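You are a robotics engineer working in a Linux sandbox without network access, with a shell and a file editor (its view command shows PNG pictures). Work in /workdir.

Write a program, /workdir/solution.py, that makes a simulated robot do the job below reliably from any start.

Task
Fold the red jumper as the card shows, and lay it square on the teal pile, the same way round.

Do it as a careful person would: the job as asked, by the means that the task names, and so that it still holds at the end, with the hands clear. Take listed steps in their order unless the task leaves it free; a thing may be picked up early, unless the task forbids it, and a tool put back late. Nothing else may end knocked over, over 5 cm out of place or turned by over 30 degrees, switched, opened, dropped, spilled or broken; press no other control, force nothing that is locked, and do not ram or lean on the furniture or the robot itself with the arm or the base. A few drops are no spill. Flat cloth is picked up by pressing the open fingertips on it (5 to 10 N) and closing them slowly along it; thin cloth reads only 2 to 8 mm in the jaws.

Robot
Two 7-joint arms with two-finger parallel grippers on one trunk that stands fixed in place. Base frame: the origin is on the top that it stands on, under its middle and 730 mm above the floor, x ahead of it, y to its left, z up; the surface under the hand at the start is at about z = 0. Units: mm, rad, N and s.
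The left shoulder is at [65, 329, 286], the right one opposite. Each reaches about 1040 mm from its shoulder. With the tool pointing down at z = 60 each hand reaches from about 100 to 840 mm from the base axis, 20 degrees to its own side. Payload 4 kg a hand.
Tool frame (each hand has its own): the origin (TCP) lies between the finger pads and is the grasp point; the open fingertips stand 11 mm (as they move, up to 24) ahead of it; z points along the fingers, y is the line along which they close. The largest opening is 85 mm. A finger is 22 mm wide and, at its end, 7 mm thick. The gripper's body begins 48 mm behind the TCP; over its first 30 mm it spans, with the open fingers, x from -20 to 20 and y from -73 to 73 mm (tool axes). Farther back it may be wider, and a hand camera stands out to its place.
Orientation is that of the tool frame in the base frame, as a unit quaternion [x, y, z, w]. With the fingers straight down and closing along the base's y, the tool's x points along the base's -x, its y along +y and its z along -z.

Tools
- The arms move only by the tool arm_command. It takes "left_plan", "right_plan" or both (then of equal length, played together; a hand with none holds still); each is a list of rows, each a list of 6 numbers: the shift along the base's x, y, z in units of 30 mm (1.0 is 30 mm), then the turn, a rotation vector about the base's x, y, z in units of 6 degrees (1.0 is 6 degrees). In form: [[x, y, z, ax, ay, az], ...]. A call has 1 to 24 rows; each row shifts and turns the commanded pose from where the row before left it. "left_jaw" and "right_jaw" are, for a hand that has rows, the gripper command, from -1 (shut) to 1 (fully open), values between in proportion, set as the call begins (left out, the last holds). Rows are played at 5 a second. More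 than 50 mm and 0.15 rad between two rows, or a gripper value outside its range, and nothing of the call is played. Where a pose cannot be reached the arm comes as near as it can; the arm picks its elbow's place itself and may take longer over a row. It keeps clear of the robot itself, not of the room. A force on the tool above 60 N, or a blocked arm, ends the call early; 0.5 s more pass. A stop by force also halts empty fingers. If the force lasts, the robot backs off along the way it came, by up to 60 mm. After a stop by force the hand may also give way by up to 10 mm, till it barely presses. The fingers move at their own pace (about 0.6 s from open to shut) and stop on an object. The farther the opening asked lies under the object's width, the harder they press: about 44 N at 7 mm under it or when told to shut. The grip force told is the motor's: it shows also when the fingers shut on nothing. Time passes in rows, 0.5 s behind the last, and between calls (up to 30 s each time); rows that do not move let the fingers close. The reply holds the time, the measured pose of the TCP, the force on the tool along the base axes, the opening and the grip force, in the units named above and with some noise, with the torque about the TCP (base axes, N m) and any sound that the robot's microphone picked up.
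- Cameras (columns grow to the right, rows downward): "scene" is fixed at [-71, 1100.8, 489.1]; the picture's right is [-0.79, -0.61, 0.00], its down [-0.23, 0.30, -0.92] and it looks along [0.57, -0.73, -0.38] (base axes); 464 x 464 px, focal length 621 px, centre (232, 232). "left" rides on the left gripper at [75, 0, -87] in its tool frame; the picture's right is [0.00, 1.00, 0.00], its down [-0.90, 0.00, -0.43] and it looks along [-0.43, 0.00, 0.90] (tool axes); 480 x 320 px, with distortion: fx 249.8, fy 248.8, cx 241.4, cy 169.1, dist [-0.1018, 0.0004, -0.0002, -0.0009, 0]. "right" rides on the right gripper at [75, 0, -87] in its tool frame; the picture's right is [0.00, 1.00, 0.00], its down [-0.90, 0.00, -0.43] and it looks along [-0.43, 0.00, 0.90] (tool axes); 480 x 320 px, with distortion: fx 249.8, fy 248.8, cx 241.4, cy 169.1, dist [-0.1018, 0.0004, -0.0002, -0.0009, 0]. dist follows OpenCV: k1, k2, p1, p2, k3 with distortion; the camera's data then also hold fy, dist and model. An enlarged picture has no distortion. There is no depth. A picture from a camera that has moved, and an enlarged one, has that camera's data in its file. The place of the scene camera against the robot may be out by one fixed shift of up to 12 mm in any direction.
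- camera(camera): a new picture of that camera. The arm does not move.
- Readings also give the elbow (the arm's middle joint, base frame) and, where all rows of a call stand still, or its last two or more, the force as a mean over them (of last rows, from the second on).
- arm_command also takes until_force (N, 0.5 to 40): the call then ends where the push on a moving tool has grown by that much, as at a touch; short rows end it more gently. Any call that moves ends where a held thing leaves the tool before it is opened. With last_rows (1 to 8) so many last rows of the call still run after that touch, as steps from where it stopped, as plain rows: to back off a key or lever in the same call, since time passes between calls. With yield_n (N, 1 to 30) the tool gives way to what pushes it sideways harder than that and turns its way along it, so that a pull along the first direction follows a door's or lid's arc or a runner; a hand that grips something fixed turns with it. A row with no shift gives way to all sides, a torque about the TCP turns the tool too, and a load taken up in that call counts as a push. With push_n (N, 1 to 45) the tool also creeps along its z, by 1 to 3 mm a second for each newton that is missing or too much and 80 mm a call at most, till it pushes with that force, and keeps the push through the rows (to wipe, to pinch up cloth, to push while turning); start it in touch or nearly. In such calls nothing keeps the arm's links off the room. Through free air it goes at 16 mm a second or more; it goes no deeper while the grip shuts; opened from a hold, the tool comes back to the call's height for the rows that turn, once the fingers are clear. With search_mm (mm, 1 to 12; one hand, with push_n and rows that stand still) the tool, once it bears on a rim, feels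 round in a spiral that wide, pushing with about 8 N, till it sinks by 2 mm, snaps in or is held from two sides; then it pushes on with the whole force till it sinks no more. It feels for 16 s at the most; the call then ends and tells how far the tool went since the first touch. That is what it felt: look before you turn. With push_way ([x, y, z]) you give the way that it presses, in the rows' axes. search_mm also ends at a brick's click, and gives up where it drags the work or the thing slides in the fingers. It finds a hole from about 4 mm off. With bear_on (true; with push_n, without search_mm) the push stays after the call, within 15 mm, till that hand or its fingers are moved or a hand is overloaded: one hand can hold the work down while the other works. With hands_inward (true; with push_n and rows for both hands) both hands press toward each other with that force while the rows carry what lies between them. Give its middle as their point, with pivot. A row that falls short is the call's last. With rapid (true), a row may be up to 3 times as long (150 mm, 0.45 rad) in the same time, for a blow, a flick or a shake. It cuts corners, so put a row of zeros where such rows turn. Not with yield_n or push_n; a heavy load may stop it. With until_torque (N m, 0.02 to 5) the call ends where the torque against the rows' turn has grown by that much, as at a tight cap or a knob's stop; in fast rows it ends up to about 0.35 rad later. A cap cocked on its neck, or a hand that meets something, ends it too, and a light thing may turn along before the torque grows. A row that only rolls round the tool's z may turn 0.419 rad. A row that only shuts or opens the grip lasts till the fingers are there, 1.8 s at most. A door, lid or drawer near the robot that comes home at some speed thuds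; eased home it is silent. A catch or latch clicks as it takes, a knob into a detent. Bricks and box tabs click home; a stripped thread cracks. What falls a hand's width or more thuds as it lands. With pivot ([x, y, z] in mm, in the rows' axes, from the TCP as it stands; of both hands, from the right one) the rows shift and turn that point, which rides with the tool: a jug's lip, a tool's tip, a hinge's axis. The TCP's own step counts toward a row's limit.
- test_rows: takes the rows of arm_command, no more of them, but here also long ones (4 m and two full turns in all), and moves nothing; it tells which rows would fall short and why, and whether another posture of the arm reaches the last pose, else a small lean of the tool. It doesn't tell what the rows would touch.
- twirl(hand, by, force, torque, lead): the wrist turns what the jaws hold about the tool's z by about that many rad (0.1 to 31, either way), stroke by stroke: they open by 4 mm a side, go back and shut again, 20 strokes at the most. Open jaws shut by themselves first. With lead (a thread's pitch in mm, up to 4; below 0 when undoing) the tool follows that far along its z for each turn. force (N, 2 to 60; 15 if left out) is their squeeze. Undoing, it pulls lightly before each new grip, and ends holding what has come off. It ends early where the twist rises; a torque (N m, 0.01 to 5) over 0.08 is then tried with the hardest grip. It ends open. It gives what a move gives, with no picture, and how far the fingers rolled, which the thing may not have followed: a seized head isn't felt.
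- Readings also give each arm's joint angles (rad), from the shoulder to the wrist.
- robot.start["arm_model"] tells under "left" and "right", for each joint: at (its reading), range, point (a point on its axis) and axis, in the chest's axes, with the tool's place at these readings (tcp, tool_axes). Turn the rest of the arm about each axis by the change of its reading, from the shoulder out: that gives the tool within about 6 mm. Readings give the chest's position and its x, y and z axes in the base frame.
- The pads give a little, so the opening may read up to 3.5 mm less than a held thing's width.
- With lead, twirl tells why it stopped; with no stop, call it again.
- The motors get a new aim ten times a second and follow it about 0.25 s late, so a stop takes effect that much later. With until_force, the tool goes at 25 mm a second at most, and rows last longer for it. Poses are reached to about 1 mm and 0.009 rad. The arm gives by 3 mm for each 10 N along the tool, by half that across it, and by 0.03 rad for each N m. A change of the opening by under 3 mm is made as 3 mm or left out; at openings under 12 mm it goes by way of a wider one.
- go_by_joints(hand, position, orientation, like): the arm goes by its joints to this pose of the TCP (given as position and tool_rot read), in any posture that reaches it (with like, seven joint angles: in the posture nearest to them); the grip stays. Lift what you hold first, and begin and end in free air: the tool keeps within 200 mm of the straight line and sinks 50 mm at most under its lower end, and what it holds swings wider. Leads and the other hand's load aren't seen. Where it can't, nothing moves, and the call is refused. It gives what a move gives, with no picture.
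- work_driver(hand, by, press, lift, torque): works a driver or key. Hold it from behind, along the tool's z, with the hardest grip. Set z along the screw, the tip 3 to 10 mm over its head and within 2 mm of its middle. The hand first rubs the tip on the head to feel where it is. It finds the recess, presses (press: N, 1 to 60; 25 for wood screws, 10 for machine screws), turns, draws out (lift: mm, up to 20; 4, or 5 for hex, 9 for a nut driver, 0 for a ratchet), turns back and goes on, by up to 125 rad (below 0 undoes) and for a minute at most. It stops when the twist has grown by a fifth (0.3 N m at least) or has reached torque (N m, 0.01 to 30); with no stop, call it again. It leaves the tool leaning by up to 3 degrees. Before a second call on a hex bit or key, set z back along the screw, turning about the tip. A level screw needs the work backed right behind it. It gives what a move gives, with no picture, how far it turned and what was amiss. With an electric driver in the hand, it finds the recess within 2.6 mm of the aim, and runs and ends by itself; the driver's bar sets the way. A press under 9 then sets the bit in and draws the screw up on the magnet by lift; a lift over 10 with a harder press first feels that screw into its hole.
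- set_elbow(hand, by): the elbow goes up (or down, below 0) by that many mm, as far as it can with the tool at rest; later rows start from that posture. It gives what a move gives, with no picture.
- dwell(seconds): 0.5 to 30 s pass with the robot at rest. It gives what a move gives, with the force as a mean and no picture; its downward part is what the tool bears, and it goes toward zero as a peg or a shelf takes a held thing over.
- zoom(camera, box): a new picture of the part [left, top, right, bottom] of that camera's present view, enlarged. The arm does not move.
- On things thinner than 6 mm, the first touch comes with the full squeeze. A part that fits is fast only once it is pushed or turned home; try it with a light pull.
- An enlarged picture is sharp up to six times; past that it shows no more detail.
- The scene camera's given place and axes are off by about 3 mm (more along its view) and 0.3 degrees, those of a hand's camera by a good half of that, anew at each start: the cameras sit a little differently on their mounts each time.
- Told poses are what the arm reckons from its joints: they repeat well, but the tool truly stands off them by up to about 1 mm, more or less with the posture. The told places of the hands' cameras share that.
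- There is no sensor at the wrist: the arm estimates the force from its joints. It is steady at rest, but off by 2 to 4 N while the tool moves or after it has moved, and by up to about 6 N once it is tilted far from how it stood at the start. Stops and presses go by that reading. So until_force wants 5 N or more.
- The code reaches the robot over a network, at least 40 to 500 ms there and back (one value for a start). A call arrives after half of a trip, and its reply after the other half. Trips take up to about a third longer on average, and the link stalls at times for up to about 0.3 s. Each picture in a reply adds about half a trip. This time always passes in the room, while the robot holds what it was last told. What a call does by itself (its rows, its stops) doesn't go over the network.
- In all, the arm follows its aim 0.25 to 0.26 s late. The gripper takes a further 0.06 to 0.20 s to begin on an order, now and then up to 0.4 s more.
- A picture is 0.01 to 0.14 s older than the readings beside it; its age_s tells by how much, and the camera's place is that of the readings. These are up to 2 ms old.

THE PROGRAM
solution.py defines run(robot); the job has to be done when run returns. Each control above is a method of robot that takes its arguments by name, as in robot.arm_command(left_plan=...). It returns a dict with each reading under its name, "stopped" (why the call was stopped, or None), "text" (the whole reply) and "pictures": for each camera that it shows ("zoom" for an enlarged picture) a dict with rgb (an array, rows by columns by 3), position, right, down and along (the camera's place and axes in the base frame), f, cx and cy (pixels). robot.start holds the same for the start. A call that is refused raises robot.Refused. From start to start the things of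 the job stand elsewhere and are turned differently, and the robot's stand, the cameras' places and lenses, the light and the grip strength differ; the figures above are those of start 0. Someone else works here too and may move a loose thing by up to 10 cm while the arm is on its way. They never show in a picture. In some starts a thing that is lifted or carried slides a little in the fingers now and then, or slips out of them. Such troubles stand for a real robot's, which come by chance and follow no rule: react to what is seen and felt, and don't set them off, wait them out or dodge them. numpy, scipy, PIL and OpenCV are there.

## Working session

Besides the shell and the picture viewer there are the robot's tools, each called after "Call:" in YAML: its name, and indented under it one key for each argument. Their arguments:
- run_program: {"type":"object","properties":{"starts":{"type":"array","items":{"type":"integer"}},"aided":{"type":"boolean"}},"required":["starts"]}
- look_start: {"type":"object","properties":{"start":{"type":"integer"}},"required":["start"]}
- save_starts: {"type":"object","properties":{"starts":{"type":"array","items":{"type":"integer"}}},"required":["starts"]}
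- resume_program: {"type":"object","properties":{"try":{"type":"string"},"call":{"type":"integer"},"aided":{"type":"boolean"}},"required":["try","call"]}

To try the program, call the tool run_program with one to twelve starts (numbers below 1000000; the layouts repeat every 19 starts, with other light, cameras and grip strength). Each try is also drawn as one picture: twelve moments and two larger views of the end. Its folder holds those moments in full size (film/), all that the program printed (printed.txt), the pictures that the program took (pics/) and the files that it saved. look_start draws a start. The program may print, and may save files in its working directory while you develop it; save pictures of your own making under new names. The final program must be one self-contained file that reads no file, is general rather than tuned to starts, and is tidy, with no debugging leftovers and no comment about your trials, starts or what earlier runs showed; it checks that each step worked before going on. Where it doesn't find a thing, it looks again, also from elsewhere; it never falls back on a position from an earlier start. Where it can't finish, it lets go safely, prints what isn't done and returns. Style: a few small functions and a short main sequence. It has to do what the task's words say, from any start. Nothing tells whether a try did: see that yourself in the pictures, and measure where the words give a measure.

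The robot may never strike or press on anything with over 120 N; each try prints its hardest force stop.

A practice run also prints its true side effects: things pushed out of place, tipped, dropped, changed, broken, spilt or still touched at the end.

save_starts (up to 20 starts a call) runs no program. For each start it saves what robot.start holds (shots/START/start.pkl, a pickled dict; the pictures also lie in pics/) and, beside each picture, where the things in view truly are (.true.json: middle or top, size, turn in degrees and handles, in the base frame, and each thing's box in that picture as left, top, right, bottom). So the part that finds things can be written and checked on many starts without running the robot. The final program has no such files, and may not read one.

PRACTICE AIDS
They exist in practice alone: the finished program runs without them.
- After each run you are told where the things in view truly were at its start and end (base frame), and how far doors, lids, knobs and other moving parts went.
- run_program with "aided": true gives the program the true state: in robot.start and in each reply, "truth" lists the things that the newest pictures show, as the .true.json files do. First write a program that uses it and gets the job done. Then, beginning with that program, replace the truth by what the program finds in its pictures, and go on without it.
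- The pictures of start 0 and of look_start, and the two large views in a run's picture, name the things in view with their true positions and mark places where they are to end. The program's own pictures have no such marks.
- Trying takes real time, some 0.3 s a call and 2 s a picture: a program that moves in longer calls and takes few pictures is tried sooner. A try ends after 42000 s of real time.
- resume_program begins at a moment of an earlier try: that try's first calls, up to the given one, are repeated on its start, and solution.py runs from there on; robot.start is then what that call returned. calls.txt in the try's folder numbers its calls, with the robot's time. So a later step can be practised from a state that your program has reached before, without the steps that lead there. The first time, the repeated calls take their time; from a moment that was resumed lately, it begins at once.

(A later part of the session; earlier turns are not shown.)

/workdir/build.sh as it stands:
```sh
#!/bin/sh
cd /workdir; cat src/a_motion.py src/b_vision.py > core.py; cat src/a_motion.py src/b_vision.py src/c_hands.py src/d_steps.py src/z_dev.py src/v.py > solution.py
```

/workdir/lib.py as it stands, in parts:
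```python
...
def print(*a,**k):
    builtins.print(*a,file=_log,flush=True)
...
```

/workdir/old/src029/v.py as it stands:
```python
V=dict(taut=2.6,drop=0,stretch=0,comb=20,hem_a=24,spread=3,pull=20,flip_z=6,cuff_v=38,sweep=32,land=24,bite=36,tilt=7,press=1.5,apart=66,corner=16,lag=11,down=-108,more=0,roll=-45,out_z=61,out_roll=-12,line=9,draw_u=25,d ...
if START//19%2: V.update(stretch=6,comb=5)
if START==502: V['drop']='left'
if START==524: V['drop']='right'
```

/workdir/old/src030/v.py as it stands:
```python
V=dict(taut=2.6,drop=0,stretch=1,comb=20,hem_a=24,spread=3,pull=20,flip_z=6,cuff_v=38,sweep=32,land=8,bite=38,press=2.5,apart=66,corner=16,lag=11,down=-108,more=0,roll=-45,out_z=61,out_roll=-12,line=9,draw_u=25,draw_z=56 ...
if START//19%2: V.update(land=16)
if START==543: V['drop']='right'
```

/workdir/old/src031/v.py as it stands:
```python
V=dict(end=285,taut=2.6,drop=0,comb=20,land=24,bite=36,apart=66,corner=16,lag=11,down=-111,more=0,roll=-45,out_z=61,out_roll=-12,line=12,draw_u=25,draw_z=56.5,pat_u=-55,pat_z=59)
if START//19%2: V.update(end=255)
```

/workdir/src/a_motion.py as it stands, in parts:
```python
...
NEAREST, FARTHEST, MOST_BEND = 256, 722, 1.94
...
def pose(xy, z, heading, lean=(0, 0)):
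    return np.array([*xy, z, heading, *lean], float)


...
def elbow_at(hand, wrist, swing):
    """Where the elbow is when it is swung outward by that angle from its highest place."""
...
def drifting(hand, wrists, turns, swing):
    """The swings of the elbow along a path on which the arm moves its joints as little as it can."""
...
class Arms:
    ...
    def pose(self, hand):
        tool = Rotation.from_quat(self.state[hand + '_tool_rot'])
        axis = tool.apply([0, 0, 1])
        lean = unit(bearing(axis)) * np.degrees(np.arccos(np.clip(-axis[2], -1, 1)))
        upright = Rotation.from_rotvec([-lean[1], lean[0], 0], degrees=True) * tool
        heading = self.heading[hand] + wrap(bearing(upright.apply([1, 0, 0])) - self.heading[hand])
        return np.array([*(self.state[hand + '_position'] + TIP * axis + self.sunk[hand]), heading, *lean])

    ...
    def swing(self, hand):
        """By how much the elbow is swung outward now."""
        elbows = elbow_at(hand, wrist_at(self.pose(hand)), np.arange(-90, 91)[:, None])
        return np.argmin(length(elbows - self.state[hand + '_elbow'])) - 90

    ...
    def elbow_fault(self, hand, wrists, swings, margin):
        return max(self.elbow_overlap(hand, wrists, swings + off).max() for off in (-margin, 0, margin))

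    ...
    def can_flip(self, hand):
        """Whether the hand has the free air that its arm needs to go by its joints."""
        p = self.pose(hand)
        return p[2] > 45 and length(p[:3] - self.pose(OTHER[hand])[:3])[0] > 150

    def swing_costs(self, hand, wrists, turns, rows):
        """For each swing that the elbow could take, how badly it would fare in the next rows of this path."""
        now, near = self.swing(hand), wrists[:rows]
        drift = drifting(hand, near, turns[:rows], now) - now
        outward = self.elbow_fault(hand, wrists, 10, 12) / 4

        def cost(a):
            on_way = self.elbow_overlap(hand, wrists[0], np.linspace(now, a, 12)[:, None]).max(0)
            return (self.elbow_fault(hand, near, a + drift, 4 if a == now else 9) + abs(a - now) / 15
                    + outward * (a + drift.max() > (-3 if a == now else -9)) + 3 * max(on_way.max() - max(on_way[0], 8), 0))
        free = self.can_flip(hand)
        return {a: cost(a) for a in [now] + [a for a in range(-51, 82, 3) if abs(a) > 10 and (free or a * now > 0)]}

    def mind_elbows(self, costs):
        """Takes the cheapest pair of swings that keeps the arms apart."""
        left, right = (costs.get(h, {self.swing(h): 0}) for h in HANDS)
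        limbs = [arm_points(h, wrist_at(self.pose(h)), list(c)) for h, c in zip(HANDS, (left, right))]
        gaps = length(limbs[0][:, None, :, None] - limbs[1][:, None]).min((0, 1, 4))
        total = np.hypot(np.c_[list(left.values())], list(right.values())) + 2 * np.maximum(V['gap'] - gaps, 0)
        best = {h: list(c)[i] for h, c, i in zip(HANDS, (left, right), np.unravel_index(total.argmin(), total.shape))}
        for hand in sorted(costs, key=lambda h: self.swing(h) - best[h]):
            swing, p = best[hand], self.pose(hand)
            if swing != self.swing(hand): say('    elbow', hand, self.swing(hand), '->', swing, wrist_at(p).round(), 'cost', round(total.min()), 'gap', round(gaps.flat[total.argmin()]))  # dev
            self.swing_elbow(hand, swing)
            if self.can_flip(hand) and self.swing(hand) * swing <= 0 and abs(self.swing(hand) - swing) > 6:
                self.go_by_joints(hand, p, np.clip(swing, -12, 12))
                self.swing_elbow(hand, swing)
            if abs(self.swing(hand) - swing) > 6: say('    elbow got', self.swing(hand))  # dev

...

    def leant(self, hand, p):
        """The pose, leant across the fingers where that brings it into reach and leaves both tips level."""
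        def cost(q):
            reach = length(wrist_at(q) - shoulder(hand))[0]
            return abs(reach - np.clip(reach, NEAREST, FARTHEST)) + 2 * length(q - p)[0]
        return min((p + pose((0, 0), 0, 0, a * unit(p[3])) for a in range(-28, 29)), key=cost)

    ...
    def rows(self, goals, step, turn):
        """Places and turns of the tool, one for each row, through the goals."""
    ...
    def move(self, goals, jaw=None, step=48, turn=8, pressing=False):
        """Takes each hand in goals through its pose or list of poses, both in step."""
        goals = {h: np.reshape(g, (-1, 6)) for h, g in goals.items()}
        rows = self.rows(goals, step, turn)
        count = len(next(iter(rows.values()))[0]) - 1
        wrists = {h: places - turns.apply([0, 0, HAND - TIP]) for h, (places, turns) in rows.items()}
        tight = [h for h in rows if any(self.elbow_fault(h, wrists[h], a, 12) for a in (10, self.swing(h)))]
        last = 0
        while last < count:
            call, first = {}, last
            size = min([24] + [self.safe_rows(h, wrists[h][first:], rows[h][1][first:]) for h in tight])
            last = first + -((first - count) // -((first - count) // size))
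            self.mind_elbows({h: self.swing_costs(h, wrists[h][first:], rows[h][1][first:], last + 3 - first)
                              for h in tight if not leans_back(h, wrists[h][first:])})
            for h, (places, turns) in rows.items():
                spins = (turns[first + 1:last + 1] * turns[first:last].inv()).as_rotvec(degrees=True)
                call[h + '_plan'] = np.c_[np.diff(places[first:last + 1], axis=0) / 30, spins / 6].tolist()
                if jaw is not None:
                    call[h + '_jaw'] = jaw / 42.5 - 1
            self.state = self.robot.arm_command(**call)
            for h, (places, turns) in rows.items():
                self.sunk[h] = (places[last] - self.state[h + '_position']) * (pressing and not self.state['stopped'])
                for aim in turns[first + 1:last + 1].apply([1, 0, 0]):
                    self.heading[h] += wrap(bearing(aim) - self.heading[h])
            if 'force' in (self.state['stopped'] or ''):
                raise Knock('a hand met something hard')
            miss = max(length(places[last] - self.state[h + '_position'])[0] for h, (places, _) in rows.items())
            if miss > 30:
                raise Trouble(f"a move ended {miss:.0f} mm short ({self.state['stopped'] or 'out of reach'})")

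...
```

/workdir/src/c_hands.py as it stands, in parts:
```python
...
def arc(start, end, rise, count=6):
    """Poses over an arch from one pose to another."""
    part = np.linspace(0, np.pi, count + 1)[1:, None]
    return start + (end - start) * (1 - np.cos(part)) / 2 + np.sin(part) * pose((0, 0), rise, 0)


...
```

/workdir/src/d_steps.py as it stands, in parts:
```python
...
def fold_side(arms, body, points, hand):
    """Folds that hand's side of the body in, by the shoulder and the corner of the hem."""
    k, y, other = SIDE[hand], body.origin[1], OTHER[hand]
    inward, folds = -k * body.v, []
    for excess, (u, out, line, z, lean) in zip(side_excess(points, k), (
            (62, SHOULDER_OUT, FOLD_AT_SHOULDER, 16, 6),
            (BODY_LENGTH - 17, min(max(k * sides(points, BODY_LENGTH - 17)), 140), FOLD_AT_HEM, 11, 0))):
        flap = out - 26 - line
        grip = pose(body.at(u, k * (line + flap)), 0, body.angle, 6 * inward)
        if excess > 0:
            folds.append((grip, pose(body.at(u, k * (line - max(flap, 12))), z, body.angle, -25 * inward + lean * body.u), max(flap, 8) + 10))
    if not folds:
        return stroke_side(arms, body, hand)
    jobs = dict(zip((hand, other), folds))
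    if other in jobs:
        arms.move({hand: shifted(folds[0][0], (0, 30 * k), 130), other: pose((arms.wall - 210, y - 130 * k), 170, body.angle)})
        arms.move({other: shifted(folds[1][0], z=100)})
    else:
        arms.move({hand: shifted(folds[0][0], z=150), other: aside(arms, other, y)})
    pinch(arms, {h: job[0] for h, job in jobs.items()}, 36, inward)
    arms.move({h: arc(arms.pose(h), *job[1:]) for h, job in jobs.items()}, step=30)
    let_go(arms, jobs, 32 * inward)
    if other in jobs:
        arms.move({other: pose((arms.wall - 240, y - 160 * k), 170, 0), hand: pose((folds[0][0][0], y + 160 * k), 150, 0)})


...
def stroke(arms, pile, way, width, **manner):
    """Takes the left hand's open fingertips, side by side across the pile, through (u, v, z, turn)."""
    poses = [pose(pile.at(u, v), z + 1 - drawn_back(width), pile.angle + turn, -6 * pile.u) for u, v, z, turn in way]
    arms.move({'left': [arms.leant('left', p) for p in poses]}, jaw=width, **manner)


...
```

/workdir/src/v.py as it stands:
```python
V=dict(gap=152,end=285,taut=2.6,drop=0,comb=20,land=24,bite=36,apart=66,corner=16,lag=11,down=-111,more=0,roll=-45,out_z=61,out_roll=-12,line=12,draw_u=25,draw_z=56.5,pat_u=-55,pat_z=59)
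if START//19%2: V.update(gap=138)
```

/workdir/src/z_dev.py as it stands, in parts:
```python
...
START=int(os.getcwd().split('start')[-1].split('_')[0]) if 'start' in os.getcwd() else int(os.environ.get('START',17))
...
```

View /workdir/runs/032_start634/film.png

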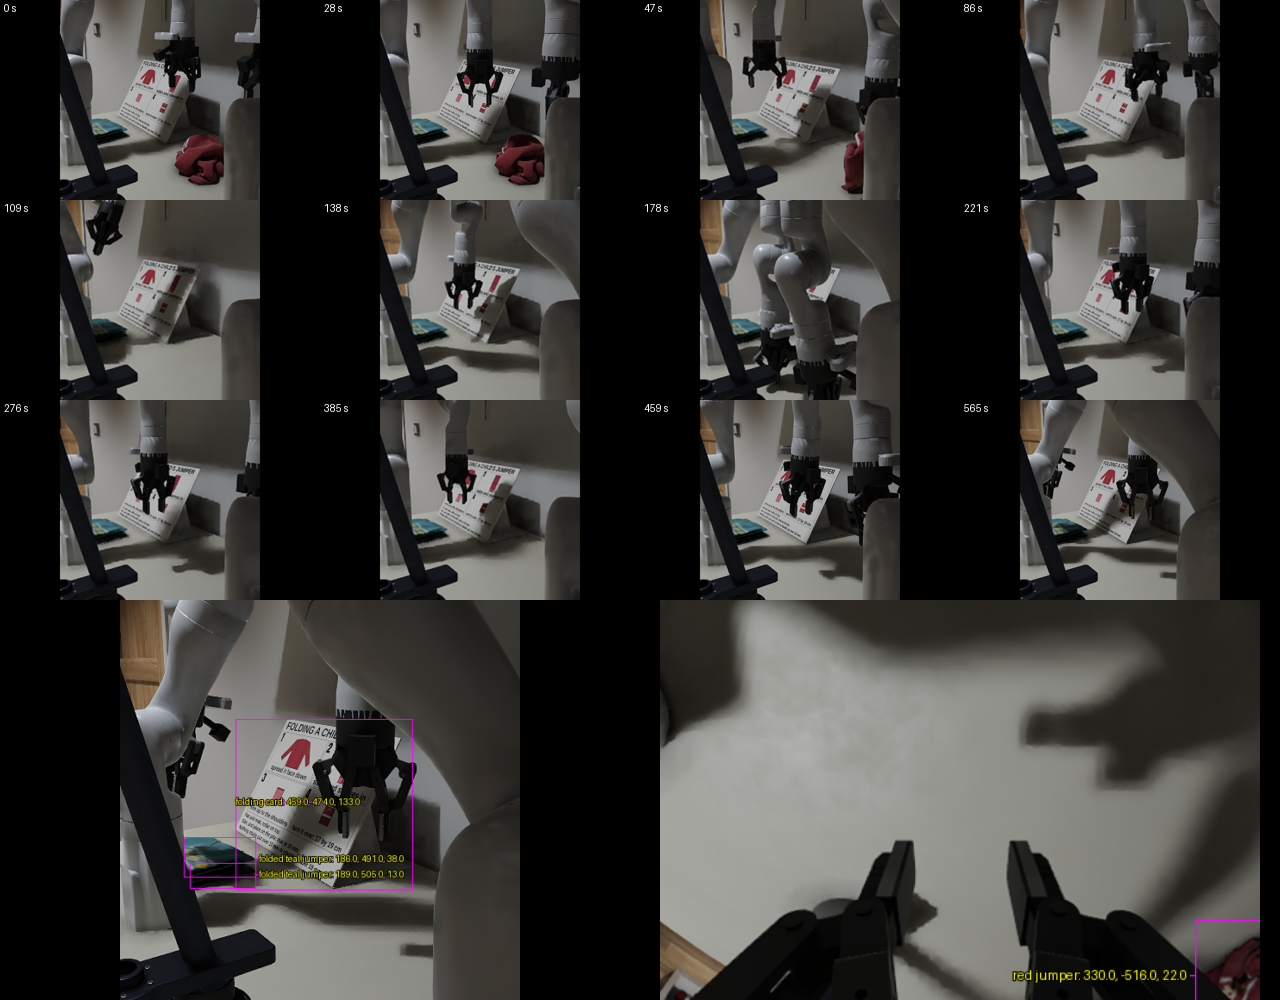

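```bash
cd /workdir && cat > /tmp/e3.py <<'EOF'
import sys; sys.path.insert(0,'my'); from ed import *
sub(A,"        tight = [h for h in rows if any(self.elbow_fault(h, wrists[h], a, 12) for a in (10, self.swing(h)))]\n",
"""        tight = [h for h in rows if any(self.elbow_fault(h, wrists[h], a, 12)
                                        for a in (10, drifting(h, wrists[h], rows[h][1], self.swing(h))))]
""")
sub(A,"""        free = self.can_flip(hand)
        return {a: cost(a) for a in [now] + [a for a in range(-51, 82, 3) if abs(a) > 10 and (free or a * now > 0)]}
""","""        free = self.can_flip(hand)
        swings = [a for a in range(-51, 82, 3) if abs(a) > 10 and (free or a * now > 0)]
        return {a: cost(a) for a in [now] + swings if a >= now or elbow_at(hand, wrists[0], a)[0] > 40}
""")
sub(A,"np.maximum(V['gap'] - gaps, 0)","np.maximum(138 - gaps, 0)")
sub(D,"    arms.move({h: arc(arms.pose(h), *job[1:]) for h, job in jobs.items()}, step=30)\n",
"""    ways = {h: list(arc(arms.pose(h), *job[1:])) for h, job in jobs.items()}
    if other in jobs:
        ways = {hand: [arms.pose(hand)] * V['lead'] + ways[hand], other: ways[other] + ways[other][-1:] * V['lead']}
    arms.move(ways, step=30)
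""")
open('src/v.py','w').write("""V=dict(lead=2,end=285,taut=2.6,drop=0,comb=20,land=24,bite=36,apart=66,corner=16,lag=11,down=-111,more=0,roll=-45,out_z=61,out_roll=-12,line=12,draw_u=25,draw_z=56.5,pat_u=-55,pat_z=59)
NEAREST=274
if START//19%2: V.update(lead=3)
if START//19%4>1: NEAREST=262
V['near']=NEAREST
""")
EOF
python3 /tmp/e3.py && ./build.sh && (Q=1 START=0 python3 my/dry.py 7 2>&1 | cut -c1-160 | grep -v fault > /tmp/a.txt & Q=1 START=19 python3 my/dry.py 7 2>&1 | cut -c1-160 | grep -v fault > /tmp/b.txt; wait; cat /tmp/a.txt /tmp/b.txt)
```

```text
===== 7
variant {'lead': 2, 'end': 285, 'taut': 2.6, 'drop': 0, 'comb': 20, 'land': 24, 'bite': 36, 'apart': 66, 'corner': 16, 'lag': 11, 'down': -111, 'more': 0, 'roll
    elbow got -12
    tips [348.7 151.5] [432.9   2.6]
   KIN right [383. -20. 204.] [383. -20. 514.] 503 [ 0.76  0.43 -0.    1.66 -0.    1.05 -1.42] gap 220 ['shelf 158 50']
    elbow left 0 -> -12 [350. 200. 512.] cost 1 gap 222
    elbow right 0 -> -15 [383. -20. 514.] cost 1 gap 222
    elbow got -12
    elbow left -33 -> -18 [316. 335. 439.] cost 6 gap 468
    elbow right -8 -> -18 [ 316. -330.  439.] cost 6 gap 468
    elbow left -20 -> -30 [327. 302. 344.] cost 1 gap 304
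    elbow right -18 -> -30 [ 327. -303.  345.] cost 1 gap 304
    hem [137.3 104. ] [ 137.3 -124. ] 320.7
    elbow got 12
    elbow left 22 -> 12 [175.  84. 477.] cost 1 gap 175
    elbow left 24 -> 12 [119.  90. 452.] cost 9 gap 175
    elbow left 23 -> 15 [133.  85. 384.] cost 1 gap 175
    elbow right 2 -> -12 [ 257. -127.  467.] cost 2 gap 234
    elbow left 13 -> -21 [257. 107. 467.] cost 2 gap 234
    elbow right -21 -> -30 [ 381. -127.  446.] cost 1 gap 219
    frame [169.7 -10. ] 1.3027551975274565e-14 30:121/-121 55:179/-177 100:267/-265 160:336/-336 220:143/-143 280:137/-137 340:133/-133 ends -2 354
   KIN right [ 384. -140.  194.] [ 384. -140.  504.] 434 [ 0.32  0.3  -0.27  1.91  0.1   0.94 -0.63] gap 337 ['shelf 165 51']
    elbow right 5 -> -18 [ 384. -140.  504.] cost 2 gap 355
    elbow got 12
   KIN right [505. 117. 125.] [464. 149. 431.] 643 [ 1.15  1.    0.7   1.02 -0.43  1.25 -0.58] gap 127 []
    elbow left 19 -> -12 [261. 169. 382.] cost 17 gap 131
   KIN left [234. 118.  25.] [262. 150. 332.] 274 [ 0.92  0.57  0.26  2.43 -1.08  0.31  0.35] gap 105 []
    elbow left -13 -> -12 [257. 134. 355.] cost 2 gap 139
    elbow right -22 -> -45 [464.  11. 374.] cost 2 gap 139
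   KIN left [232.  90.  70.] [237.  59. 378.] 337 [ 1.54  0.58  0.75  2.23 -0.57  0.64 -0.37] gap 116 []
    elbow right -38 -> -36 [464. -69. 348.] cost 0 gap 140
    elbow right -36 -> -33 [464. -97. 323.] cost 0 gap 145
    elbow right -36 -> -30 [ 464. -105.  311.] cost 7 gap 136
    elbow right -32 -> -18 [ 464. -137.  386.] cost 8 gap 137
   KIN left [384. 120. 194.] [384. 120. 504.] 443 [ 0.42  0.32 -0.21  1.88  0.08  0.95 -0.66] gap 333 ['shelf 163 51']
    elbow left 4 -> -18 [384. 120. 504.] cost 1 gap 358
    elbow got 12
   KIN right [ 235. -157.  135.] [ 278. -189.  441.] 302 [-0.25  0.32 -1.01  2.34  0.16  0.67 -0.87] gap 122 []
    elbow right 20 -> -12 [ 278. -189.  381.] cost 25 gap 127
   KIN left [ 505. -119.   25.] [ 464. -151.  331.] 630 [ 1.14  1.12  0.64  1.1  -0.47  1.05 -0.58] gap 117 []
    elbow left -22 -> -45 [464. -31. 374.] cost 2 gap 145
   KIN right [ 233. -110.   70.] [248. -79. 378.] 327 [ 1.46  0.55  0.71  2.26 -0.56  0.63 -0.32] gap 130 []
    elbow left -38 -> -36 [464.  49. 348.] cost 0 gap 139
    elbow left -35 -> -30 [464.  85. 311.] cost 2 gap 137
    elbow left -31 -> -21 [464. 117. 386.] cost 1 gap 145
    elbow left 2 -> -30 [329. 294. 381.] cost 2 gap 496
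    elbow right -3 -> -30 [ 329. -314.  381.] cost 2 gap 496
    elbow right 1 -> -27 [ 274. -140.  454.] cost 23 gap 260
    elbow left 7 -> -27 [274. 120. 454.] cost 23 gap 260
    elbow left -33 -> -30 [477. 110. 347.] cost 5 gap 144
   KIN left [513.  56.  27.] [467. 110. 329.] 465 [ 0.96  0.89  0.74  1.8  -1.14  0.7  -1.15] gap 133 []
    elbow left -32 -> -30 [467. 110. 329.] cost 3 gap 138
    elbow left -32 -> -30 [467. 110. 330.] cost 4 gap 143
    elbow right -32 -> -30 [ 453. -130.  328.] cost 4 gap 143
    elbow left -4 -> -12 [155.  55. 328.] cost 1 gap 262
    elbow right -5 -> -18 [155. -75. 328.] cost 1 gap 209
    band -20 8 moved 0
    band 10 0 moved 0
rows 748
===== 7
variant {'lead': 3, 'end': 285, 'taut': 2.6, 'drop': 0, 'comb': 20, 'land': 24, 'bite': 36, 'apart': 66, 'corner': 16, 'lag': 11, 'down': -111, 'more': 0, 'roll
    elbow got -12
    tips [348.7 151.5] [432.9   2.6]
   KIN right [383. -20. 204.] [383. -20. 514.] 503 [ 0.76  0.43 -0.    1.66 -0.    1.05 -1.42] gap 220 ['shelf 158 50']
    elbow left 0 -> -12 [350. 200. 512.] cost 1 gap 222
    elbow right 0 -> -15 [383. -20. 514.] cost 1 gap 222
    elbow got -12
    elbow left -33 -> -18 [316. 335. 439.] cost 6 gap 468
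    elbow right -8 -> -18 [ 316. -330.  439.] cost 6 gap 468
    elbow left -20 -> -30 [327. 302. 344.] cost 1 gap 304
    elbow right -18 -> -30 [ 327. -303.  345.] cost 1 gap 304
    hem [137.3 104. ] [ 137.3 -124. ] 320.7
    elbow got 12
    elbow left 22 -> 12 [175.  84. 477.] cost 1 gap 175
    elbow left 24 -> 12 [119.  90. 452.] cost 9 gap 175
    elbow left 23 -> 15 [133.  85. 384.] cost 1 gap 175
    elbow right 2 -> -12 [ 257. -127.  467.] cost 2 gap 234
    elbow left 13 -> -21 [257. 107. 467.] cost 2 gap 234
    elbow right -21 -> -30 [ 381. -127.  446.] cost 1 gap 219
    frame [169.7 -10. ] 1.3027551975274565e-14 30:121/-121 55:179/-177 100:267/-265 160:336/-336 220:143/-143 280:137/-137 340:133/-133 ends -2 354
   KIN right [ 384. -140.  194.] [ 384. -140.  504.] 434 [ 0.32  0.3  -0.27  1.91  0.1   0.94 -0.63] gap 337 ['shelf 165 51']
    elbow right 5 -> -18 [ 384. -140.  504.] cost 2 gap 355
    elbow got 12
   KIN right [505. 117. 125.] [464. 149. 431.] 643 [ 1.15  1.    0.7   1.02 -0.43  1.25 -0.58] gap 127 []
    elbow left 19 -> -12 [261. 169. 382.] cost 17 gap 131
   KIN left [234. 118.  25.] [262. 150. 332.] 274 [ 0.92  0.57  0.26  2.43 -1.08  0.31  0.35] gap 105 []
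    elbow right -22 -> -48 [464.  11. 374.] cost 2 gap 141
   KIN left [233.  99.  65.] [245.  89. 375.] 317 [ 1.42  0.54  0.67  2.3  -0.65  0.56 -0.22] gap 120 []
    elbow right -40 -> -30 [ 464. -105.  311.] cost 7 gap 136
    elbow right -31 -> -18 [ 464. -137.  386.] cost 8 gap 137
   KIN left [384. 120. 194.] [384. 120. 504.] 443 [ 0.42  0.32 -0.21  1.88  0.08  0.95 -0.66] gap 333 ['shelf 163 51']
    elbow left 4 -> -18 [384. 120. 504.] cost 1 gap 358
    elbow got 12
   KIN right [ 235. -157.  135.] [ 278. -189.  441.] 302 [-0.25  0.32 -1.01  2.34  0.16  0.67 -0.87] gap 122 []
    elbow right 20 -> -12 [ 278. -189.  381.] cost 25 gap 127
   KIN left [ 505. -119.   25.] [ 464. -151.  331.] 630 [ 1.14  1.12  0.64  1.1  -0.47  1.05 -0.58] gap 117 []
    elbow left -33 -> -15 [ 464. -151.  331.] cost 72 gap 141
    elbow left -6 -> -48 [464. -31. 374.] cost 3 gap 147
   KIN right [ 233. -110.   70.] [248. -79. 378.] 327 [ 1.46  0.55  0.71  2.26 -0.56  0.63 -0.32] gap 127 []
    elbow left -39 -> -30 [464.  85. 311.] cost 2 gap 137
    elbow left -31 -> -21 [464. 117. 386.] cost 1 gap 145
    elbow left 2 -> -30 [329. 294. 381.] cost 2 gap 496
    elbow right -3 -> -30 [ 329. -314.  381.] cost 2 gap 496
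    elbow right 1 -> -27 [ 274. -140.  454.] cost 23 gap 260
    elbow left 7 -> -27 [274. 120. 454.] cost 23 gap 260
    elbow left -33 -> -30 [477. 110. 347.] cost 5 gap 144
   KIN left [513.  56.  27.] [467. 110. 329.] 465 [ 0.96  0.89  0.74  1.8  -1.14  0.7  -1.15] gap 133 []
    elbow left -32 -> -30 [467. 110. 329.] cost 3 gap 138
    elbow left -32 -> -30 [467. 110. 330.] cost 4 gap 143
    elbow right -32 -> -30 [ 453. -130.  328.] cost 4 gap 143
    elbow left -4 -> -12 [155.  55. 328.] cost 1 gap 262
    elbow right -5 -> -18 [155. -75. 328.] cost 1 gap 209
    band -20 8 moved 0
    band 10 0 moved 0
rows 750
```

```bash
cd /workdir && cat > /tmp/e4.py <<'EOF'
import sys; sys.path.insert(0,'my'); from ed import *
sub(A,"def leant(self, hand, p):","def leant(self, hand, p, nearest=NEAREST):")
sub(A,"return abs(reach - np.clip(reach, NEAREST, FARTHEST)) + 2","return abs(reach - np.clip(reach, nearest, FARTHEST)) + 2")
sub(D,"[arms.leant('left', p) for p in poses]","[arms.leant('left', p, V['near']) for p in poses]")
open('src/v.py','w').write("""V=dict(lead=2,near=285,end=285,taut=2.6,drop=0,comb=20,land=24,bite=36,apart=66,corner=16,lag=11,down=-111,more=0,roll=-45,out_z=61,out_roll=-12,line=12,draw_u=25,draw_z=56.5,pat_u=-55,pat_z=59)
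if START//19%2: V.update(lead=3)
if START//19%4>1: V.update(near=272)
""")
EOF
python3 /tmp/e4.py && ./build.sh && (Q=1 START=0 python3 my/dry.py 7 2>&1 | cut -c1-160 | grep -v fault | sed -n '/frame/,$p' > /tmp/a.txt & Q=1 START=19 python3 my/dry.py 7 2>&1 | cut -c1-160 | grep -v fault | sed -n '/frame/,$p' > /tmp/b.txt; wait; cat /tmp/a.txt /tmp/b.txt)
```

```text
    frame [169.7 -10. ] 1.3027551975274565e-14 30:121/-121 55:179/-177 100:267/-265 160:336/-336 220:143/-143 280:137/-137 340:133/-133 ends -2 354
   KIN right [ 384. -140.  194.] [ 384. -140.  504.] 434 [ 0.32  0.3  -0.27  1.91  0.1   0.94 -0.63] gap 337 ['shelf 165 51']
    elbow right 5 -> -18 [ 384. -140.  504.] cost 2 gap 355
    elbow left 4 -> -12 [238. 169. 382.] cost 1 gap 145
   KIN left [233. 136.  41.] [244. 163. 349.] 256 [ 1.    0.5   0.34  2.49 -1.07  0.29  0.35] gap 129 []
    elbow left -17 -> -12 [235. 135. 356.] cost 6 gap 137
    elbow right -22 -> -45 [464.  11. 374.] cost 6 gap 137
   KIN left [231.  99.  65.] [227.  90. 375.] 306 [ 1.43  0.51  0.61  2.33 -0.59  0.47 -0.33] gap 107 []
    elbow right -37 -> -36 [464. -90. 336.] cost 0 gap 141
    elbow right -36 -> -30 [ 464. -105.  311.] cost 8 gap 135
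    elbow right -32 -> -18 [ 464. -137.  386.] cost 8 gap 137
   KIN left [384. 120. 194.] [384. 120. 504.] 443 [ 0.42  0.32 -0.21  1.88  0.08  0.95 -0.66] gap 333 ['shelf 163 51']
    elbow left 4 -> -18 [384. 120. 504.] cost 1 gap 358
   KIN left [ 505. -137.  100.] [ 464. -169.  406.] 653 [ 1.14  1.06  0.67  0.96 -0.43  1.24 -0.63] gap 132 []
    elbow right 6 -> -12 [ 255. -189.  382.] cost 1 gap 138
   KIN left [ 505. -119.   25.] [ 464. -151.  331.] 630 [ 1.14  1.12  0.64  1.1  -0.47  1.05 -0.58] gap 123 []
    elbow right -17 -> -15 [ 251. -154.  356.] cost 2 gap 142
    elbow left -22 -> -45 [464. -31. 374.] cost 2 gap 142
    elbow left -38 -> -36 [464.  49. 348.] cost 0 gap 143
    elbow left -35 -> -30 [464.  85. 311.] cost 0 gap 143
    elbow left -31 -> -24 [464. 117. 386.] cost 0 gap 140
    elbow left 2 -> -33 [312. 297. 382.] cost 2 gap 482
    elbow right -2 -> -27 [ 312. -317.  380.] cost 5 gap 513
    elbow right 1 -> -27 [ 274. -140.  454.] cost 23 gap 260
    elbow left 7 -> -27 [274. 120. 454.] cost 23 gap 260
    elbow left -33 -> -30 [477. 110. 347.] cost 5 gap 144
   KIN left [513.  56.  27.] [467. 110. 329.] 465 [ 0.96  0.89  0.74  1.8  -1.14  0.7  -1.15] gap 133 []
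    elbow left -32 -> -30 [467. 110. 329.] cost 3 gap 138
    elbow left -32 -> -30 [467. 110. 330.] cost 4 gap 143
    elbow right -32 -> -30 [ 453. -130.  328.] cost 4 gap 143
    elbow left -4 -> -12 [155.  55. 328.] cost 1 gap 262
    elbow got -12
    elbow right -7 -> -15 [185. -89. 331.] cost 1 gap 226
    band -20 8 moved 0
    band 10 0 moved 0
rows 749
    frame [169.7 -10. ] 1.3027551975274565e-14 30:121/-121 55:179/-177 100:267/-265 160:336/-336 220:143/-143 280:137/-137 340:133/-133 ends -2 354
   KIN right [ 384. -140.  194.] [ 384. -140.  504.] 434 [ 0.32  0.3  -0.27  1.91  0.1   0.94 -0.63] gap 337 ['shelf 165 51']
    elbow right 5 -> -18 [ 384. -140.  504.] cost 2 gap 355
    elbow left 4 -> -12 [238. 169. 382.] cost 1 gap 145
   KIN left [233. 136.  41.] [244. 163. 349.] 256 [ 1.    0.5   0.34  2.49 -1.07  0.29  0.35] gap 129 []
    elbow right -22 -> -45 [464.  11. 374.] cost 4 gap 143
   KIN left [232. 113.  46.] [235. 135. 356.] 271 [ 1.27  0.53  0.58  2.44 -1.06  0.39  0.25] gap 129 []
    elbow right -36 -> -30 [ 464. -105.  311.] cost 6 gap 136
    elbow right -32 -> -18 [ 464. -137.  386.] cost 8 gap 137
   KIN left [384. 120. 194.] [384. 120. 504.] 443 [ 0.42  0.32 -0.21  1.88  0.08  0.95 -0.66] gap 333 ['shelf 163 51']
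    elbow left 4 -> -18 [384. 120. 504.] cost 1 gap 358
   KIN left [ 505. -137.  100.] [ 464. -169.  406.] 653 [ 1.14  1.06  0.67  0.96 -0.43  1.24 -0.63] gap 132 []
    elbow right 6 -> -12 [ 255. -189.  382.] cost 1 gap 138
   KIN left [ 505. -119.   25.] [ 464. -151.  331.] 630 [ 1.14  1.12  0.64  1.1  -0.47  1.05 -0.58] gap 123 []
    elbow left -22 -> -45 [464. -31. 374.] cost 2 gap 146
   KIN right [231. -90.  73.] [219. -19. 374.] 360 [ 1.77  0.72  0.97  2.16 -0.58  0.79 -0.42] gap 135 []
    elbow left -36 -> -30 [464.  85. 311.] cost 0 gap 143
    elbow left -31 -> -24 [464. 117. 386.] cost 0 gap 140
    elbow left 2 -> -33 [312. 297. 382.] cost 2 gap 482
    elbow right -2 -> -27 [ 312. -317.  380.] cost 5 gap 513
    elbow right 1 -> -27 [ 274. -140.  454.] cost 23 gap 260
    elbow left 7 -> -27 [274. 120. 454.] cost 23 gap 260
    elbow left -33 -> -30 [477. 110. 347.] cost 5 gap 144
   KIN left [513.  56.  27.] [467. 110. 329.] 465 [ 0.96  0.89  0.74  1.8  -1.14  0.7  -1.15] gap 133 []
    elbow left -32 -> -30 [467. 110. 329.] cost 3 gap 138
    elbow left -32 -> -30 [467. 110. 330.] cost 4 gap 143
    elbow right -32 -> -30 [ 453. -130.  328.] cost 4 gap 143
    elbow left -4 -> -12 [155.  55. 328.] cost 1 gap 262
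    elbow got -12
    elbow right -7 -> -15 [185. -89. 331.] cost 1 gap 226
    band -20 8 moved 0
    band 10 0 moved 0
rows 751
```

```bash
cd /workdir && cat > src/v.py <<'EOF'
V=dict(lead=3,near=285,end=285,taut=2.6,drop=0,comb=20,land=24,bite=36,apart=66,corner=16,lag=11,down=-111,more=0,roll=-45,out_z=61,out_roll=-12,line=12,draw_u=25,draw_z=56.5,pat_u=-55,pat_z=59)
V.update(lead=[2,3,4,3][START//19%4])
if START//19%8>3: V.update(near=272)
EOF
./build.sh && cat src/x_air.py >> solution.py; python3 -c "import solution; print([7+19*k for k in range(36,46)])"
```

```text
[691, 710, 729, 748, 767, 786, 805, 824, 843, 862]
```

Call:
run_program:
  starts: [691,710,729,748,767,786,805,824,843,862,694,713]
  aided: true

```text
start 691: the program ran to its end; ended at 608 s after 284 calls; force stops 0; side effects: none; picture: runs/033_start691/film.png
truly, at the start (base frame, mm): red jumper middle [355.0, 73.0, 24.0], its own corners (two of the hem, then the upper outer ends) [[355.0, 170.0, 5.0], [455.0, -1.0, 3.0], [386.0, 34.0, 9.0], [302.0, 60.0, 3.0]], the middle of its top edge [417.0, 105.0, 1.0], 20% lying open; folding card middle [459.0, 474.0, 133.0], turned -92.0 degrees; folded teal jumper middle [186.0, 491.0, 38.0], turned -83.0 degrees; folded teal jumper middle [189.0, 504.0, 13.0], turned -85.0 degrees
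truly, at the end (base frame, mm): red jumper middle [337.0, -518.0, 22.0], its own corners (two of the hem, then the upper outer ends) [[282.0, -461.0, 5.0], [409.0, -465.0, 5.0], [374.0, -551.0, 8.0], [302.0, -542.0, 23.0]], the middle of its top edge [386.0, -460.0, 2.0], 18% lying open; folded teal jumper middle [186.0, 491.0, 38.0], turned -83.0 degrees; folded teal jumper middle [189.0, 504.0, 13.0], turned -85.0 degrees; folding card middle [459.0, 474.0, 133.0], turned -92.0 degrees

start 710: the program ran to its end; ended at 575 s after 279 calls; force stops 0; side effects: none; picture: runs/033_start710/film.png
truly, at the start (base frame, mm): red jumper middle [355.0, 73.0, 24.0], its own corners (two of the hem, then the upper outer ends) [[355.0, 171.0, 5.0], [455.0, -1.0, 3.0], [386.0, 34.0, 9.0], [302.0, 60.0, 3.0]], the middle of its top edge [417.0, 106.0, 1.0], 20% lying open; folding card middle [459.0, 474.0, 133.0], turned -92.0 degrees; folded teal jumper middle [186.0, 491.0, 38.0], turned -83.0 degrees; folded teal jumper middle [189.0, 505.0, 13.0], turned -85.0 degrees
truly, at the end (base frame, mm): red jumper middle [328.0, -518.0, 21.0], its own corners (two of the hem, then the upper outer ends) [[275.0, -467.0, 4.0], [393.0, -439.0, 8.0], [361.0, -554.0, 19.0], [293.0, -544.0, 22.0]], the middle of its top edge [371.0, -469.0, 4.0], 19% lying open; folded teal jumper middle [186.0, 491.0, 38.0], turned -83.0 degrees; folded teal jumper middle [189.0, 505.0, 13.0], turned -85.0 degrees; folding card middle [459.0, 474.0, 133.0], turned -92.0 degrees

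start 729: the program ran to its end; ended at 599 s after 292 calls; force stops 0; side effects: none; picture: runs/033_start729/film.png
truly, at the start (base frame, mm): red jumper middle [355.0, 73.0, 24.0], its own corners (two of the hem, then the upper outer ends) [[355.0, 171.0, 5.0], [455.0, -1.0, 3.0], [386.0, 34.0, 9.0], [302.0, 60.0, 3.0]], the middle of its top edge [417.0, 106.0, 1.0], 20% lying open; folding card middle [459.0, 474.0, 133.0], turned -92.0 degrees; folded teal jumper middle [186.0, 491.0, 38.0], turned -83.0 degrees; folded teal jumper middle [189.0, 505.0, 13.0], turned -85.0 degrees
truly, at the end (base frame, mm): red jumper middle [332.0, -522.0, 20.0], its own corners (two of the hem, then the upper outer ends) [[269.0, -484.0, 4.0], [400.0, -464.0, 3.0], [376.0, -550.0, 9.0], [293.0, -544.0, 16.0]], the middle of its top edge [378.0, -467.0, 2.0], 19% lying open; folded teal jumper middle [186.0, 491.0, 38.0], turned -83.0 degrees; folded teal jumper middle [189.0, 505.0, 13.0], turned -85.0 degrees; folding card middle [459.0, 474.0, 133.0], turned -92.0 degrees

start 748: the program ran to its end; ended at 554 s after 279 calls; force stops 0; side effects: none; picture: runs/033_start748/film.png
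truly, at the start (base frame, mm): red jumper middle [355.0, 73.0, 24.0], its own corners (two of the hem, then the upper outer ends) [[355.0, 170.0, 5.0], [455.0, -1.0, 3.0], [386.0, 34.0, 9.0], [302.0, 60.0, 3.0]], the middle of its top edge [417.0, 105.0, 1.0], 20% lying open; folding card middle [459.0, 474.0, 133.0], turned -92.0 degrees; folded teal jumper middle [186.0, 491.0, 38.0], turned -83.0 degrees; folded teal jumper middle [189.0, 504.0, 13.0], turned -85.0 degrees
truly, at the end (base frame, mm): red jumper middle [334.0, -521.0, 22.0], its own corners (two of the hem, then the upper outer ends) [[265.0, -479.0, 3.0], [404.0, -465.0, 4.0], [378.0, -553.0, 7.0], [306.0, -534.0, 11.0]], the middle of its top edge [380.0, -465.0, 2.0], 18% lying open; folded teal jumper middle [186.0, 491.0, 38.0], turned -83.0 degrees; folded teal jumper middle [189.0, 504.0, 13.0], turned -85.0 degrees; folding card middle [459.0, 474.0, 133.0], turned -92.0 degrees

start 767: the program ran to its end; ended at 546 s after 249 calls; force stops 0; side effects: none; picture: runs/033_start767/film.png
truly, at the start (base frame, mm): red jumper middle [355.0, 73.0, 24.0], its own corners (two of the hem, then the upper outer ends) [[355.0, 171.0, 5.0], [455.0, -1.0, 3.0], [386.0, 34.0, 9.0], [302.0, 60.0, 3.0]], the middle of its top edge [417.0, 106.0, 1.0], 20% lying open; folding card middle [459.0, 474.0, 133.0], turned -92.0 degrees; folded teal jumper middle [186.0, 491.0, 38.0], turned -83.0 degrees; folded teal jumper middle [189.0, 505.0, 13.0], turned -85.0 degrees
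truly, at the end (base frame, mm): red jumper middle [330.0, -520.0, 20.0], its own corners (two of the hem, then the upper outer ends) [[274.0, -465.0, 4.0], [399.0, -456.0, 4.0], [374.0, -550.0, 9.0], [295.0, -548.0, 20.0]], the middle of its top edge [375.0, -463.0, 2.0], 18% lying open; folded teal jumper middle [186.0, 491.0, 38.0], turned -83.0 degrees; folded teal jumper middle [189.0, 505.0, 13.0], turned -85.0 degrees; folding card middle [459.0, 474.0, 133.0], turned -92.0 degrees
The jumper is not folded onto the pile: a move ended 108 mm short (stopped in row 9 (left hand): the arm was blocked (forearm on something outside); the commanded pose is now the measured one)

start 786: the program ran to its end; ended at 624 s after 277 calls; force stops 0; side effects: none; picture: runs/033_start786/film.png
truly, at the start (base frame, mm): red jumper middle [355.0, 73.0, 24.0], its own corners (two of the hem, then the upper outer ends) [[355.0, 171.0, 5.0], [455.0, -1.0, 3.0], [386.0, 34.0, 9.0], [302.0, 60.0, 3.0]], the middle of its top edge [417.0, 106.0, 1.0], 20% lying open; folding card middle [459.0, 474.0, 133.0], turned -92.0 degrees; folded teal jumper middle [186.0, 491.0, 38.0], turned -83.0 degrees; folded teal jumper middle [189.0, 505.0, 13.0], turned -85.0 degrees
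truly, at the end (base frame, mm): red jumper middle [326.0, -518.0, 21.0], its own corners (two of the hem, then the upper outer ends) [[275.0, -489.0, 1.0], [406.0, -471.0, 4.0], [371.0, -550.0, 9.0], [283.0, -542.0, 16.0]], the middle of its top edge [368.0, -456.0, 2.0], 19% lying open; folded teal jumper middle [186.0, 491.0, 38.0], turned -83.0 degrees; folded teal jumper middle [189.0, 505.0, 13.0], turned -85.0 degrees; folding card middle [459.0, 474.0, 133.0], turned -92.0 degrees

start 805: the program ran to its end; ended at 613 s after 274 calls; force stops 0; side effects: none; picture: runs/033_start805/film.png
truly, at the start (base frame, mm): red jumper middle [355.0, 73.0, 24.0], its own corners (two of the hem, then the upper outer ends) [[355.0, 171.0, 5.0], [455.0, -1.0, 3.0], [386.0, 34.0, 9.0], [302.0, 60.0, 3.0]], the middle of its top edge [417.0, 106.0, 1.0], 20% lying open; folding card middle [459.0, 474.0, 133.0], turned -92.0 degrees; folded teal jumper middle [186.0, 491.0, 38.0], turned -83.0 degrees; folded teal jumper middle [189.0, 505.0, 13.0], turned -85.0 degrees
truly, at the end (base frame, mm): red jumper middle [336.0, -520.0, 22.0], its own corners (two of the hem, then the upper outer ends) [[269.0, -480.0, 4.0], [408.0, -466.0, 4.0], [382.0, -547.0, 6.0], [300.0, -544.0, 16.0]], the middle of its top edge [382.0, -461.0, 1.0], 18% lying open; folded teal jumper middle [186.0, 491.0, 38.0], turned -83.0 degrees; folded teal jumper middle [189.0, 505.0, 13.0], turned -85.0 degrees; folding card middle [459.0, 474.0, 133.0], turned -92.0 degrees

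start 824: the program ran to its end; ended at 613 s after 277 calls; force stops 0; side effects: none; picture: runs/033_start824/film.png
truly, at the start (base frame, mm): red jumper middle [355.0, 73.0, 24.0], its own corners (two of the hem, then the upper outer ends) [[355.0, 171.0, 5.0], [455.0, -1.0, 3.0], [386.0, 34.0, 9.0], [302.0, 60.0, 3.0]], the middle of its top edge [417.0, 106.0, 1.0], 20% lying open; folding card middle [459.0, 474.0, 133.0], turned -92.0 degrees; folded teal jumper middle [186.0, 491.0, 38.0], turned -83.0 degrees; folded teal jumper middle [189.0, 505.0, 13.0], turned -85.0 degrees
truly, at the end (base frame, mm): red jumper middle [337.0, -520.0, 21.0], its own corners (two of the hem, then the upper outer ends) [[290.0, -460.0, 4.0], [410.0, -478.0, 4.0], [377.0, -547.0, 10.0], [303.0, -541.0, 16.0]], the middle of its top edge [384.0, -461.0, 2.0], 18% lying open; folded teal jumper middle [186.0, 491.0, 38.0], turned -83.0 degrees; folded teal jumper middle [189.0, 505.0, 13.0], turned -85.0 degrees; folding card middle [459.0, 474.0, 133.0], turned -92.0 degrees

start 843: the program ran to its end; ended at 559 s after 285 calls; force stops 0; side effects: none; picture: runs/033_start843/film.png
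truly, at the start (base frame, mm): red jumper middle [355.0, 73.0, 24.0], its own corners (two of the hem, then the upper outer ends) [[355.0, 170.0, 5.0], [455.0, -1.0, 3.0], [386.0, 34.0, 9.0], [302.0, 60.0, 3.0]], the middle of its top edge [417.0, 105.0, 1.0], 20% lying open; folding card middle [459.0, 474.0, 133.0], turned -92.0 degrees; folded teal jumper middle [186.0, 491.0, 38.0], turned -83.0 degrees
truly, at the end (base frame, mm): red jumper middle [332.0, -522.0, 21.0], its own corners (two of the hem, then the upper outer ends) [[267.0, -483.0, 4.0], [399.0, -464.0, 3.0], [371.0, -553.0, 6.0], [297.0, -540.0, 11.0]], the middle of its top edge [378.0, -467.0, 2.0], 18% lying open; folded teal jumper middle [186.0, 491.0, 38.0], turned -83.0 degrees; folded teal jumper middle [189.0, 504.0, 13.0], turned -85.0 degrees; folding card middle [459.0, 474.0, 133.0], turned -92.0 degrees

start 862: the program ran to its end; ended at 593 s after 289 calls; force stops 0; side effects: none; picture: runs/033_start862/film.png
truly, at the start (base frame, mm): red jumper middle [355.0, 73.0, 24.0], its own corners (two of the hem, then the upper outer ends) [[355.0, 170.0, 5.0], [455.0, -1.0, 3.0], [386.0, 34.0, 9.0], [302.0, 60.0, 3.0]], the middle of its top edge [417.0, 105.0, 1.0], 20% lying open; folding card middle [459.0, 474.0, 133.0], turned -92.0 degrees; folded teal jumper middle [186.0, 491.0, 38.0], turned -83.0 degrees; folded teal jumper middle [189.0, 504.0, 13.0], turned -85.0 degrees
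truly, at the end (base frame, mm): red jumper middle [332.0, -521.0, 21.0], its own corners (two of the hem, then the upper outer ends) [[270.0, -479.0, 3.0], [404.0, -465.0, 4.0], [377.0, -550.0, 8.0], [294.0, -544.0, 17.0]], the middle of its top edge [377.0, -461.0, 2.0], 18% lying open; folded teal jumper middle [186.0, 491.0, 38.0], turned -83.0 degrees; folded teal jumper middle [189.0, 504.0, 13.0], turned -85.0 degrees; folding card middle [459.0, 474.0, 133.0], turned -92.0 degrees

start 694: the program ran to its end; ended at 584 s after 242 calls; force stops 0; side effects: none; picture: runs/033_start694/film.png
truly, at the start (base frame, mm): red jumper middle [417.0, 257.0, 24.0], its own corners (two of the hem, then the upper outer ends) [[463.0, 343.0, 5.0], [471.0, 146.0, 3.0], [426.0, 208.0, 9.0], [364.0, 271.0, 3.0]], the middle of its top edge [487.0, 257.0, 1.0], 20% lying open; folded teal jumper middle [229.0, 645.0, 38.0], turned -122.0 degrees; folded teal jumper middle [236.0, 647.0, 13.0], turned -125.0 degrees; folding card middle [509.0, 670.0, 133.0], turned -90.0 degrees
truly, at the end (base frame, mm): red jumper middle [393.0, -357.0, 20.0], its own corners (two of the hem, then the upper outer ends) [[395.0, -247.0, 7.0], [466.0, -301.0, 7.0], [397.0, -407.0, 15.0], [337.0, -372.0, 2.0]], the middle of its top edge [456.0, -374.0, 7.0], 20% lying open; folded teal jumper middle [229.0, 645.0, 38.0], turned -122.0 degrees; folded teal jumper middle [236.0, 647.0, 13.0], turned -125.0 degrees; folding card middle [509.0, 670.0, 133.0], turned -90.0 degrees

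start 713: the program ran to its end; ended at 487 s after 246 calls; force stops 0; side effects: none; picture: runs/033_start713/film.png
truly, at the start (base frame, mm): red jumper middle [417.0, 257.0, 24.0], its own corners (two of the hem, then the upper outer ends) [[463.0, 343.0, 5.0], [471.0, 146.0, 3.0], [426.0, 208.0, 9.0], [364.0, 271.0, 3.0]], the middle of its top edge [487.0, 257.0, 1.0], 20% lying open; folding card middle [509.0, 670.0, 133.0], turned -90.0 degrees; folded teal jumper middle [229.0, 645.0, 38.0], turned -122.0 degrees; folded teal jumper middle [236.0, 647.0, 13.0], turned -125.0 degrees
truly, at the end (base frame, mm): red jumper middle [391.0, -357.0, 20.0], its own corners (two of the hem, then the upper outer ends) [[391.0, -254.0, 7.0], [459.0, -309.0, 11.0], [393.0, -407.0, 11.0], [334.0, -372.0, 2.0]], the middle of its top edge [449.0, -378.0, 10.0], 20% lying open; folded teal jumper middle [229.0, 645.0, 38.0], turned -122.0 degrees; folded teal jumper middle [236.0, 647.0, 13.0], turned -125.0 degrees; folding card middle [509.0, 670.0, 133.0], turned -90.0 degrees
```

```bash
cd /workdir && for d in runs/033_start*; do echo "=== $d $(grep -o "'lead': [0-9], 'near': [0-9]*" $d/log.txt)"; grep -B2 TROUBLE $d/log.txt | cut -c1-400; grep -E "^\[(over|placed|pat)\]" $d/log.txt | awk '{printf "%s %s ", $1, $14}'; echo;  grep -A1 -E "elbow got" $d/log.txt | grep got | tr -s ' \n' ' '; echo; done; sed -n '/lifted/,$p' runs/033_start767/log.txt | cut -c1-200 | head
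```

```text
=== runs/033_start691 'lead': 2, 'near': 272
[over] sw0 [placed] sw-19 [pat] sw23 [pat] sw28 
 elbow got -4 elbow got -4 
=== runs/033_start694 'lead': 2, 'near': 272
[over] sw-5 [placed] sw-8 [pat] sw-7 [pat] sw-5 
 elbow got 0 
=== runs/033_start710 'lead': 3, 'near': 272
[over] sw-1 [placed] sw-23 [pat] sw27 [pat] sw29 
 elbow got -4 
=== runs/033_start713 'lead': 3, 'near': 272
[over] sw-3 [placed] sw-7 [pat] sw-6 [pat] sw-4 
 elbow got -5 
=== runs/033_start729 'lead': 4, 'near': 272
    elbow right -34 -> -30 [ 449. -128.  331.] cost 3 gap 141
    elbow left -24 -> -30 [465. 106. 334.] cost 3 gap 141
   TROUBLE set_elbow stopped (left hand): the arm was blocked (upper arm on something outside); the commanded pose is now the measured one ['left hand out of reach, approached as far as the arm can: row 1'] [([519.5, 101.6, 29.2], [0.747, 0.768, 0.353, 1.808, -0.349, 0.457, 1.384], [279.9, 135.0, 587.1]), ([521.3, -126.7, 29.8], [1.018, 0.874, 0.841, 1.906, -1.061, 0.588, -1.119], [237.1, -56.9, 5
[over] sw-6 [placed] sw-14 [pat] sw25 [pat] sw28 
 elbow got -4 elbow got -6 elbow got -13 
=== runs/033_start748 'lead': 3, 'near': 272
[over] sw0 [placed] sw-23 [pat] sw24 [pat] sw28 
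 elbow got -4 
=== runs/033_start767 'lead': 2, 'near': 285
[lifted] t=521.1 real=995 l:[302, 55, 237, 91, 6, -12] F[1, -1, 0] w0.0 sw0 r:[302, -75, 237, 90, 6, 10] F[-1, -1, 0] w0.0 sw5
[over] t=535.8 real=1007 l:[66, 544, 218, 97, 1, -12] F[1, -1, 0] w0.0 sw-1 r:[83, 412, 215, 102, -53, 18] F[-3, -3, -2] w0.0 sw-16
   TROUBLE arm_command stopped in row 9 (left hand): the arm was blocked (forearm on something outside); the commanded pose is now the measured one [] [([135.6, 558.6, 174.7], [-0.264, 0.515, 1.042, 2.054, -0.134, 1.185, -0.3], [262.0, 393.1, 650.3]), ([148.2, 414.2, 170.6], [1.347, 1.215, 0.639, 0.387, -1.122, 1.581, 0.532], [154.0, 54.0, 429.2])]
[over] sw-1 
 elbow got -4 
=== runs/033_start786 'lead': 3, 'near': 285
[over] sw2 [placed] sw-19 [pat] sw1 [pat] sw5 
 elbow got -4 elbow got -36 elbow got -4 
=== runs/033_start805 'lead': 4, 'near': 285
[over] sw0 [placed] sw-19 [pat] sw28 [pat] sw35 
 elbow got -3 
=== runs/033_start824 'lead': 3, 'near': 285
[over] sw-1 [placed] sw-22 [pat] sw27 [pat] sw29 
 elbow got -3 elbow got -4 
=== runs/033_start843 'lead': 2, 'near': 272
[over] sw-2 [placed] sw-15 [pat] sw29 [pat] sw30 
 elbow got -4 
=== runs/033_start862 'lead': 3, 'near': 272
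[over] sw-1 [placed] sw-19 [pat] sw26 [pat] sw28 
 elbow got -4 
[lifted] t=521.1 real=995 l:[302, 55, 237, 91, 6, -12] F[1, -1, 0] w0.0 sw0 r:[302, -75, 237, 90, 6, 10] F[-1, -1, 0] w0.0 sw5
[over] t=535.8 real=1007 l:[66, 544, 218, 97, 1, -12] F[1, -1, 0] w0.0 sw-1 r:[83, 412, 215, 102, -53, 18] F[-3, -3, -2] w0.0 sw-16
   TROUBLE arm_command stopped in row 9 (left hand): the arm was blocked (forearm on something outside); the commanded pose is now the measured one [] [([135.6, 558.6, 174.7], [-0.264, 0.515, 1.042, 2
Traceback (most recent call last):
  File "solution.py", line 1009, in run
    fold_jumper(arms)
    ~~~~~~~~~~~^^^^^^
  File "solution.py", line 994, in fold_jumper
    turn_onto_pile(arms, body, points, pile)
    ~~~~~~~~~~~~~~^^^^^^^^^^^^^^^^^^^^^^^^^^
```

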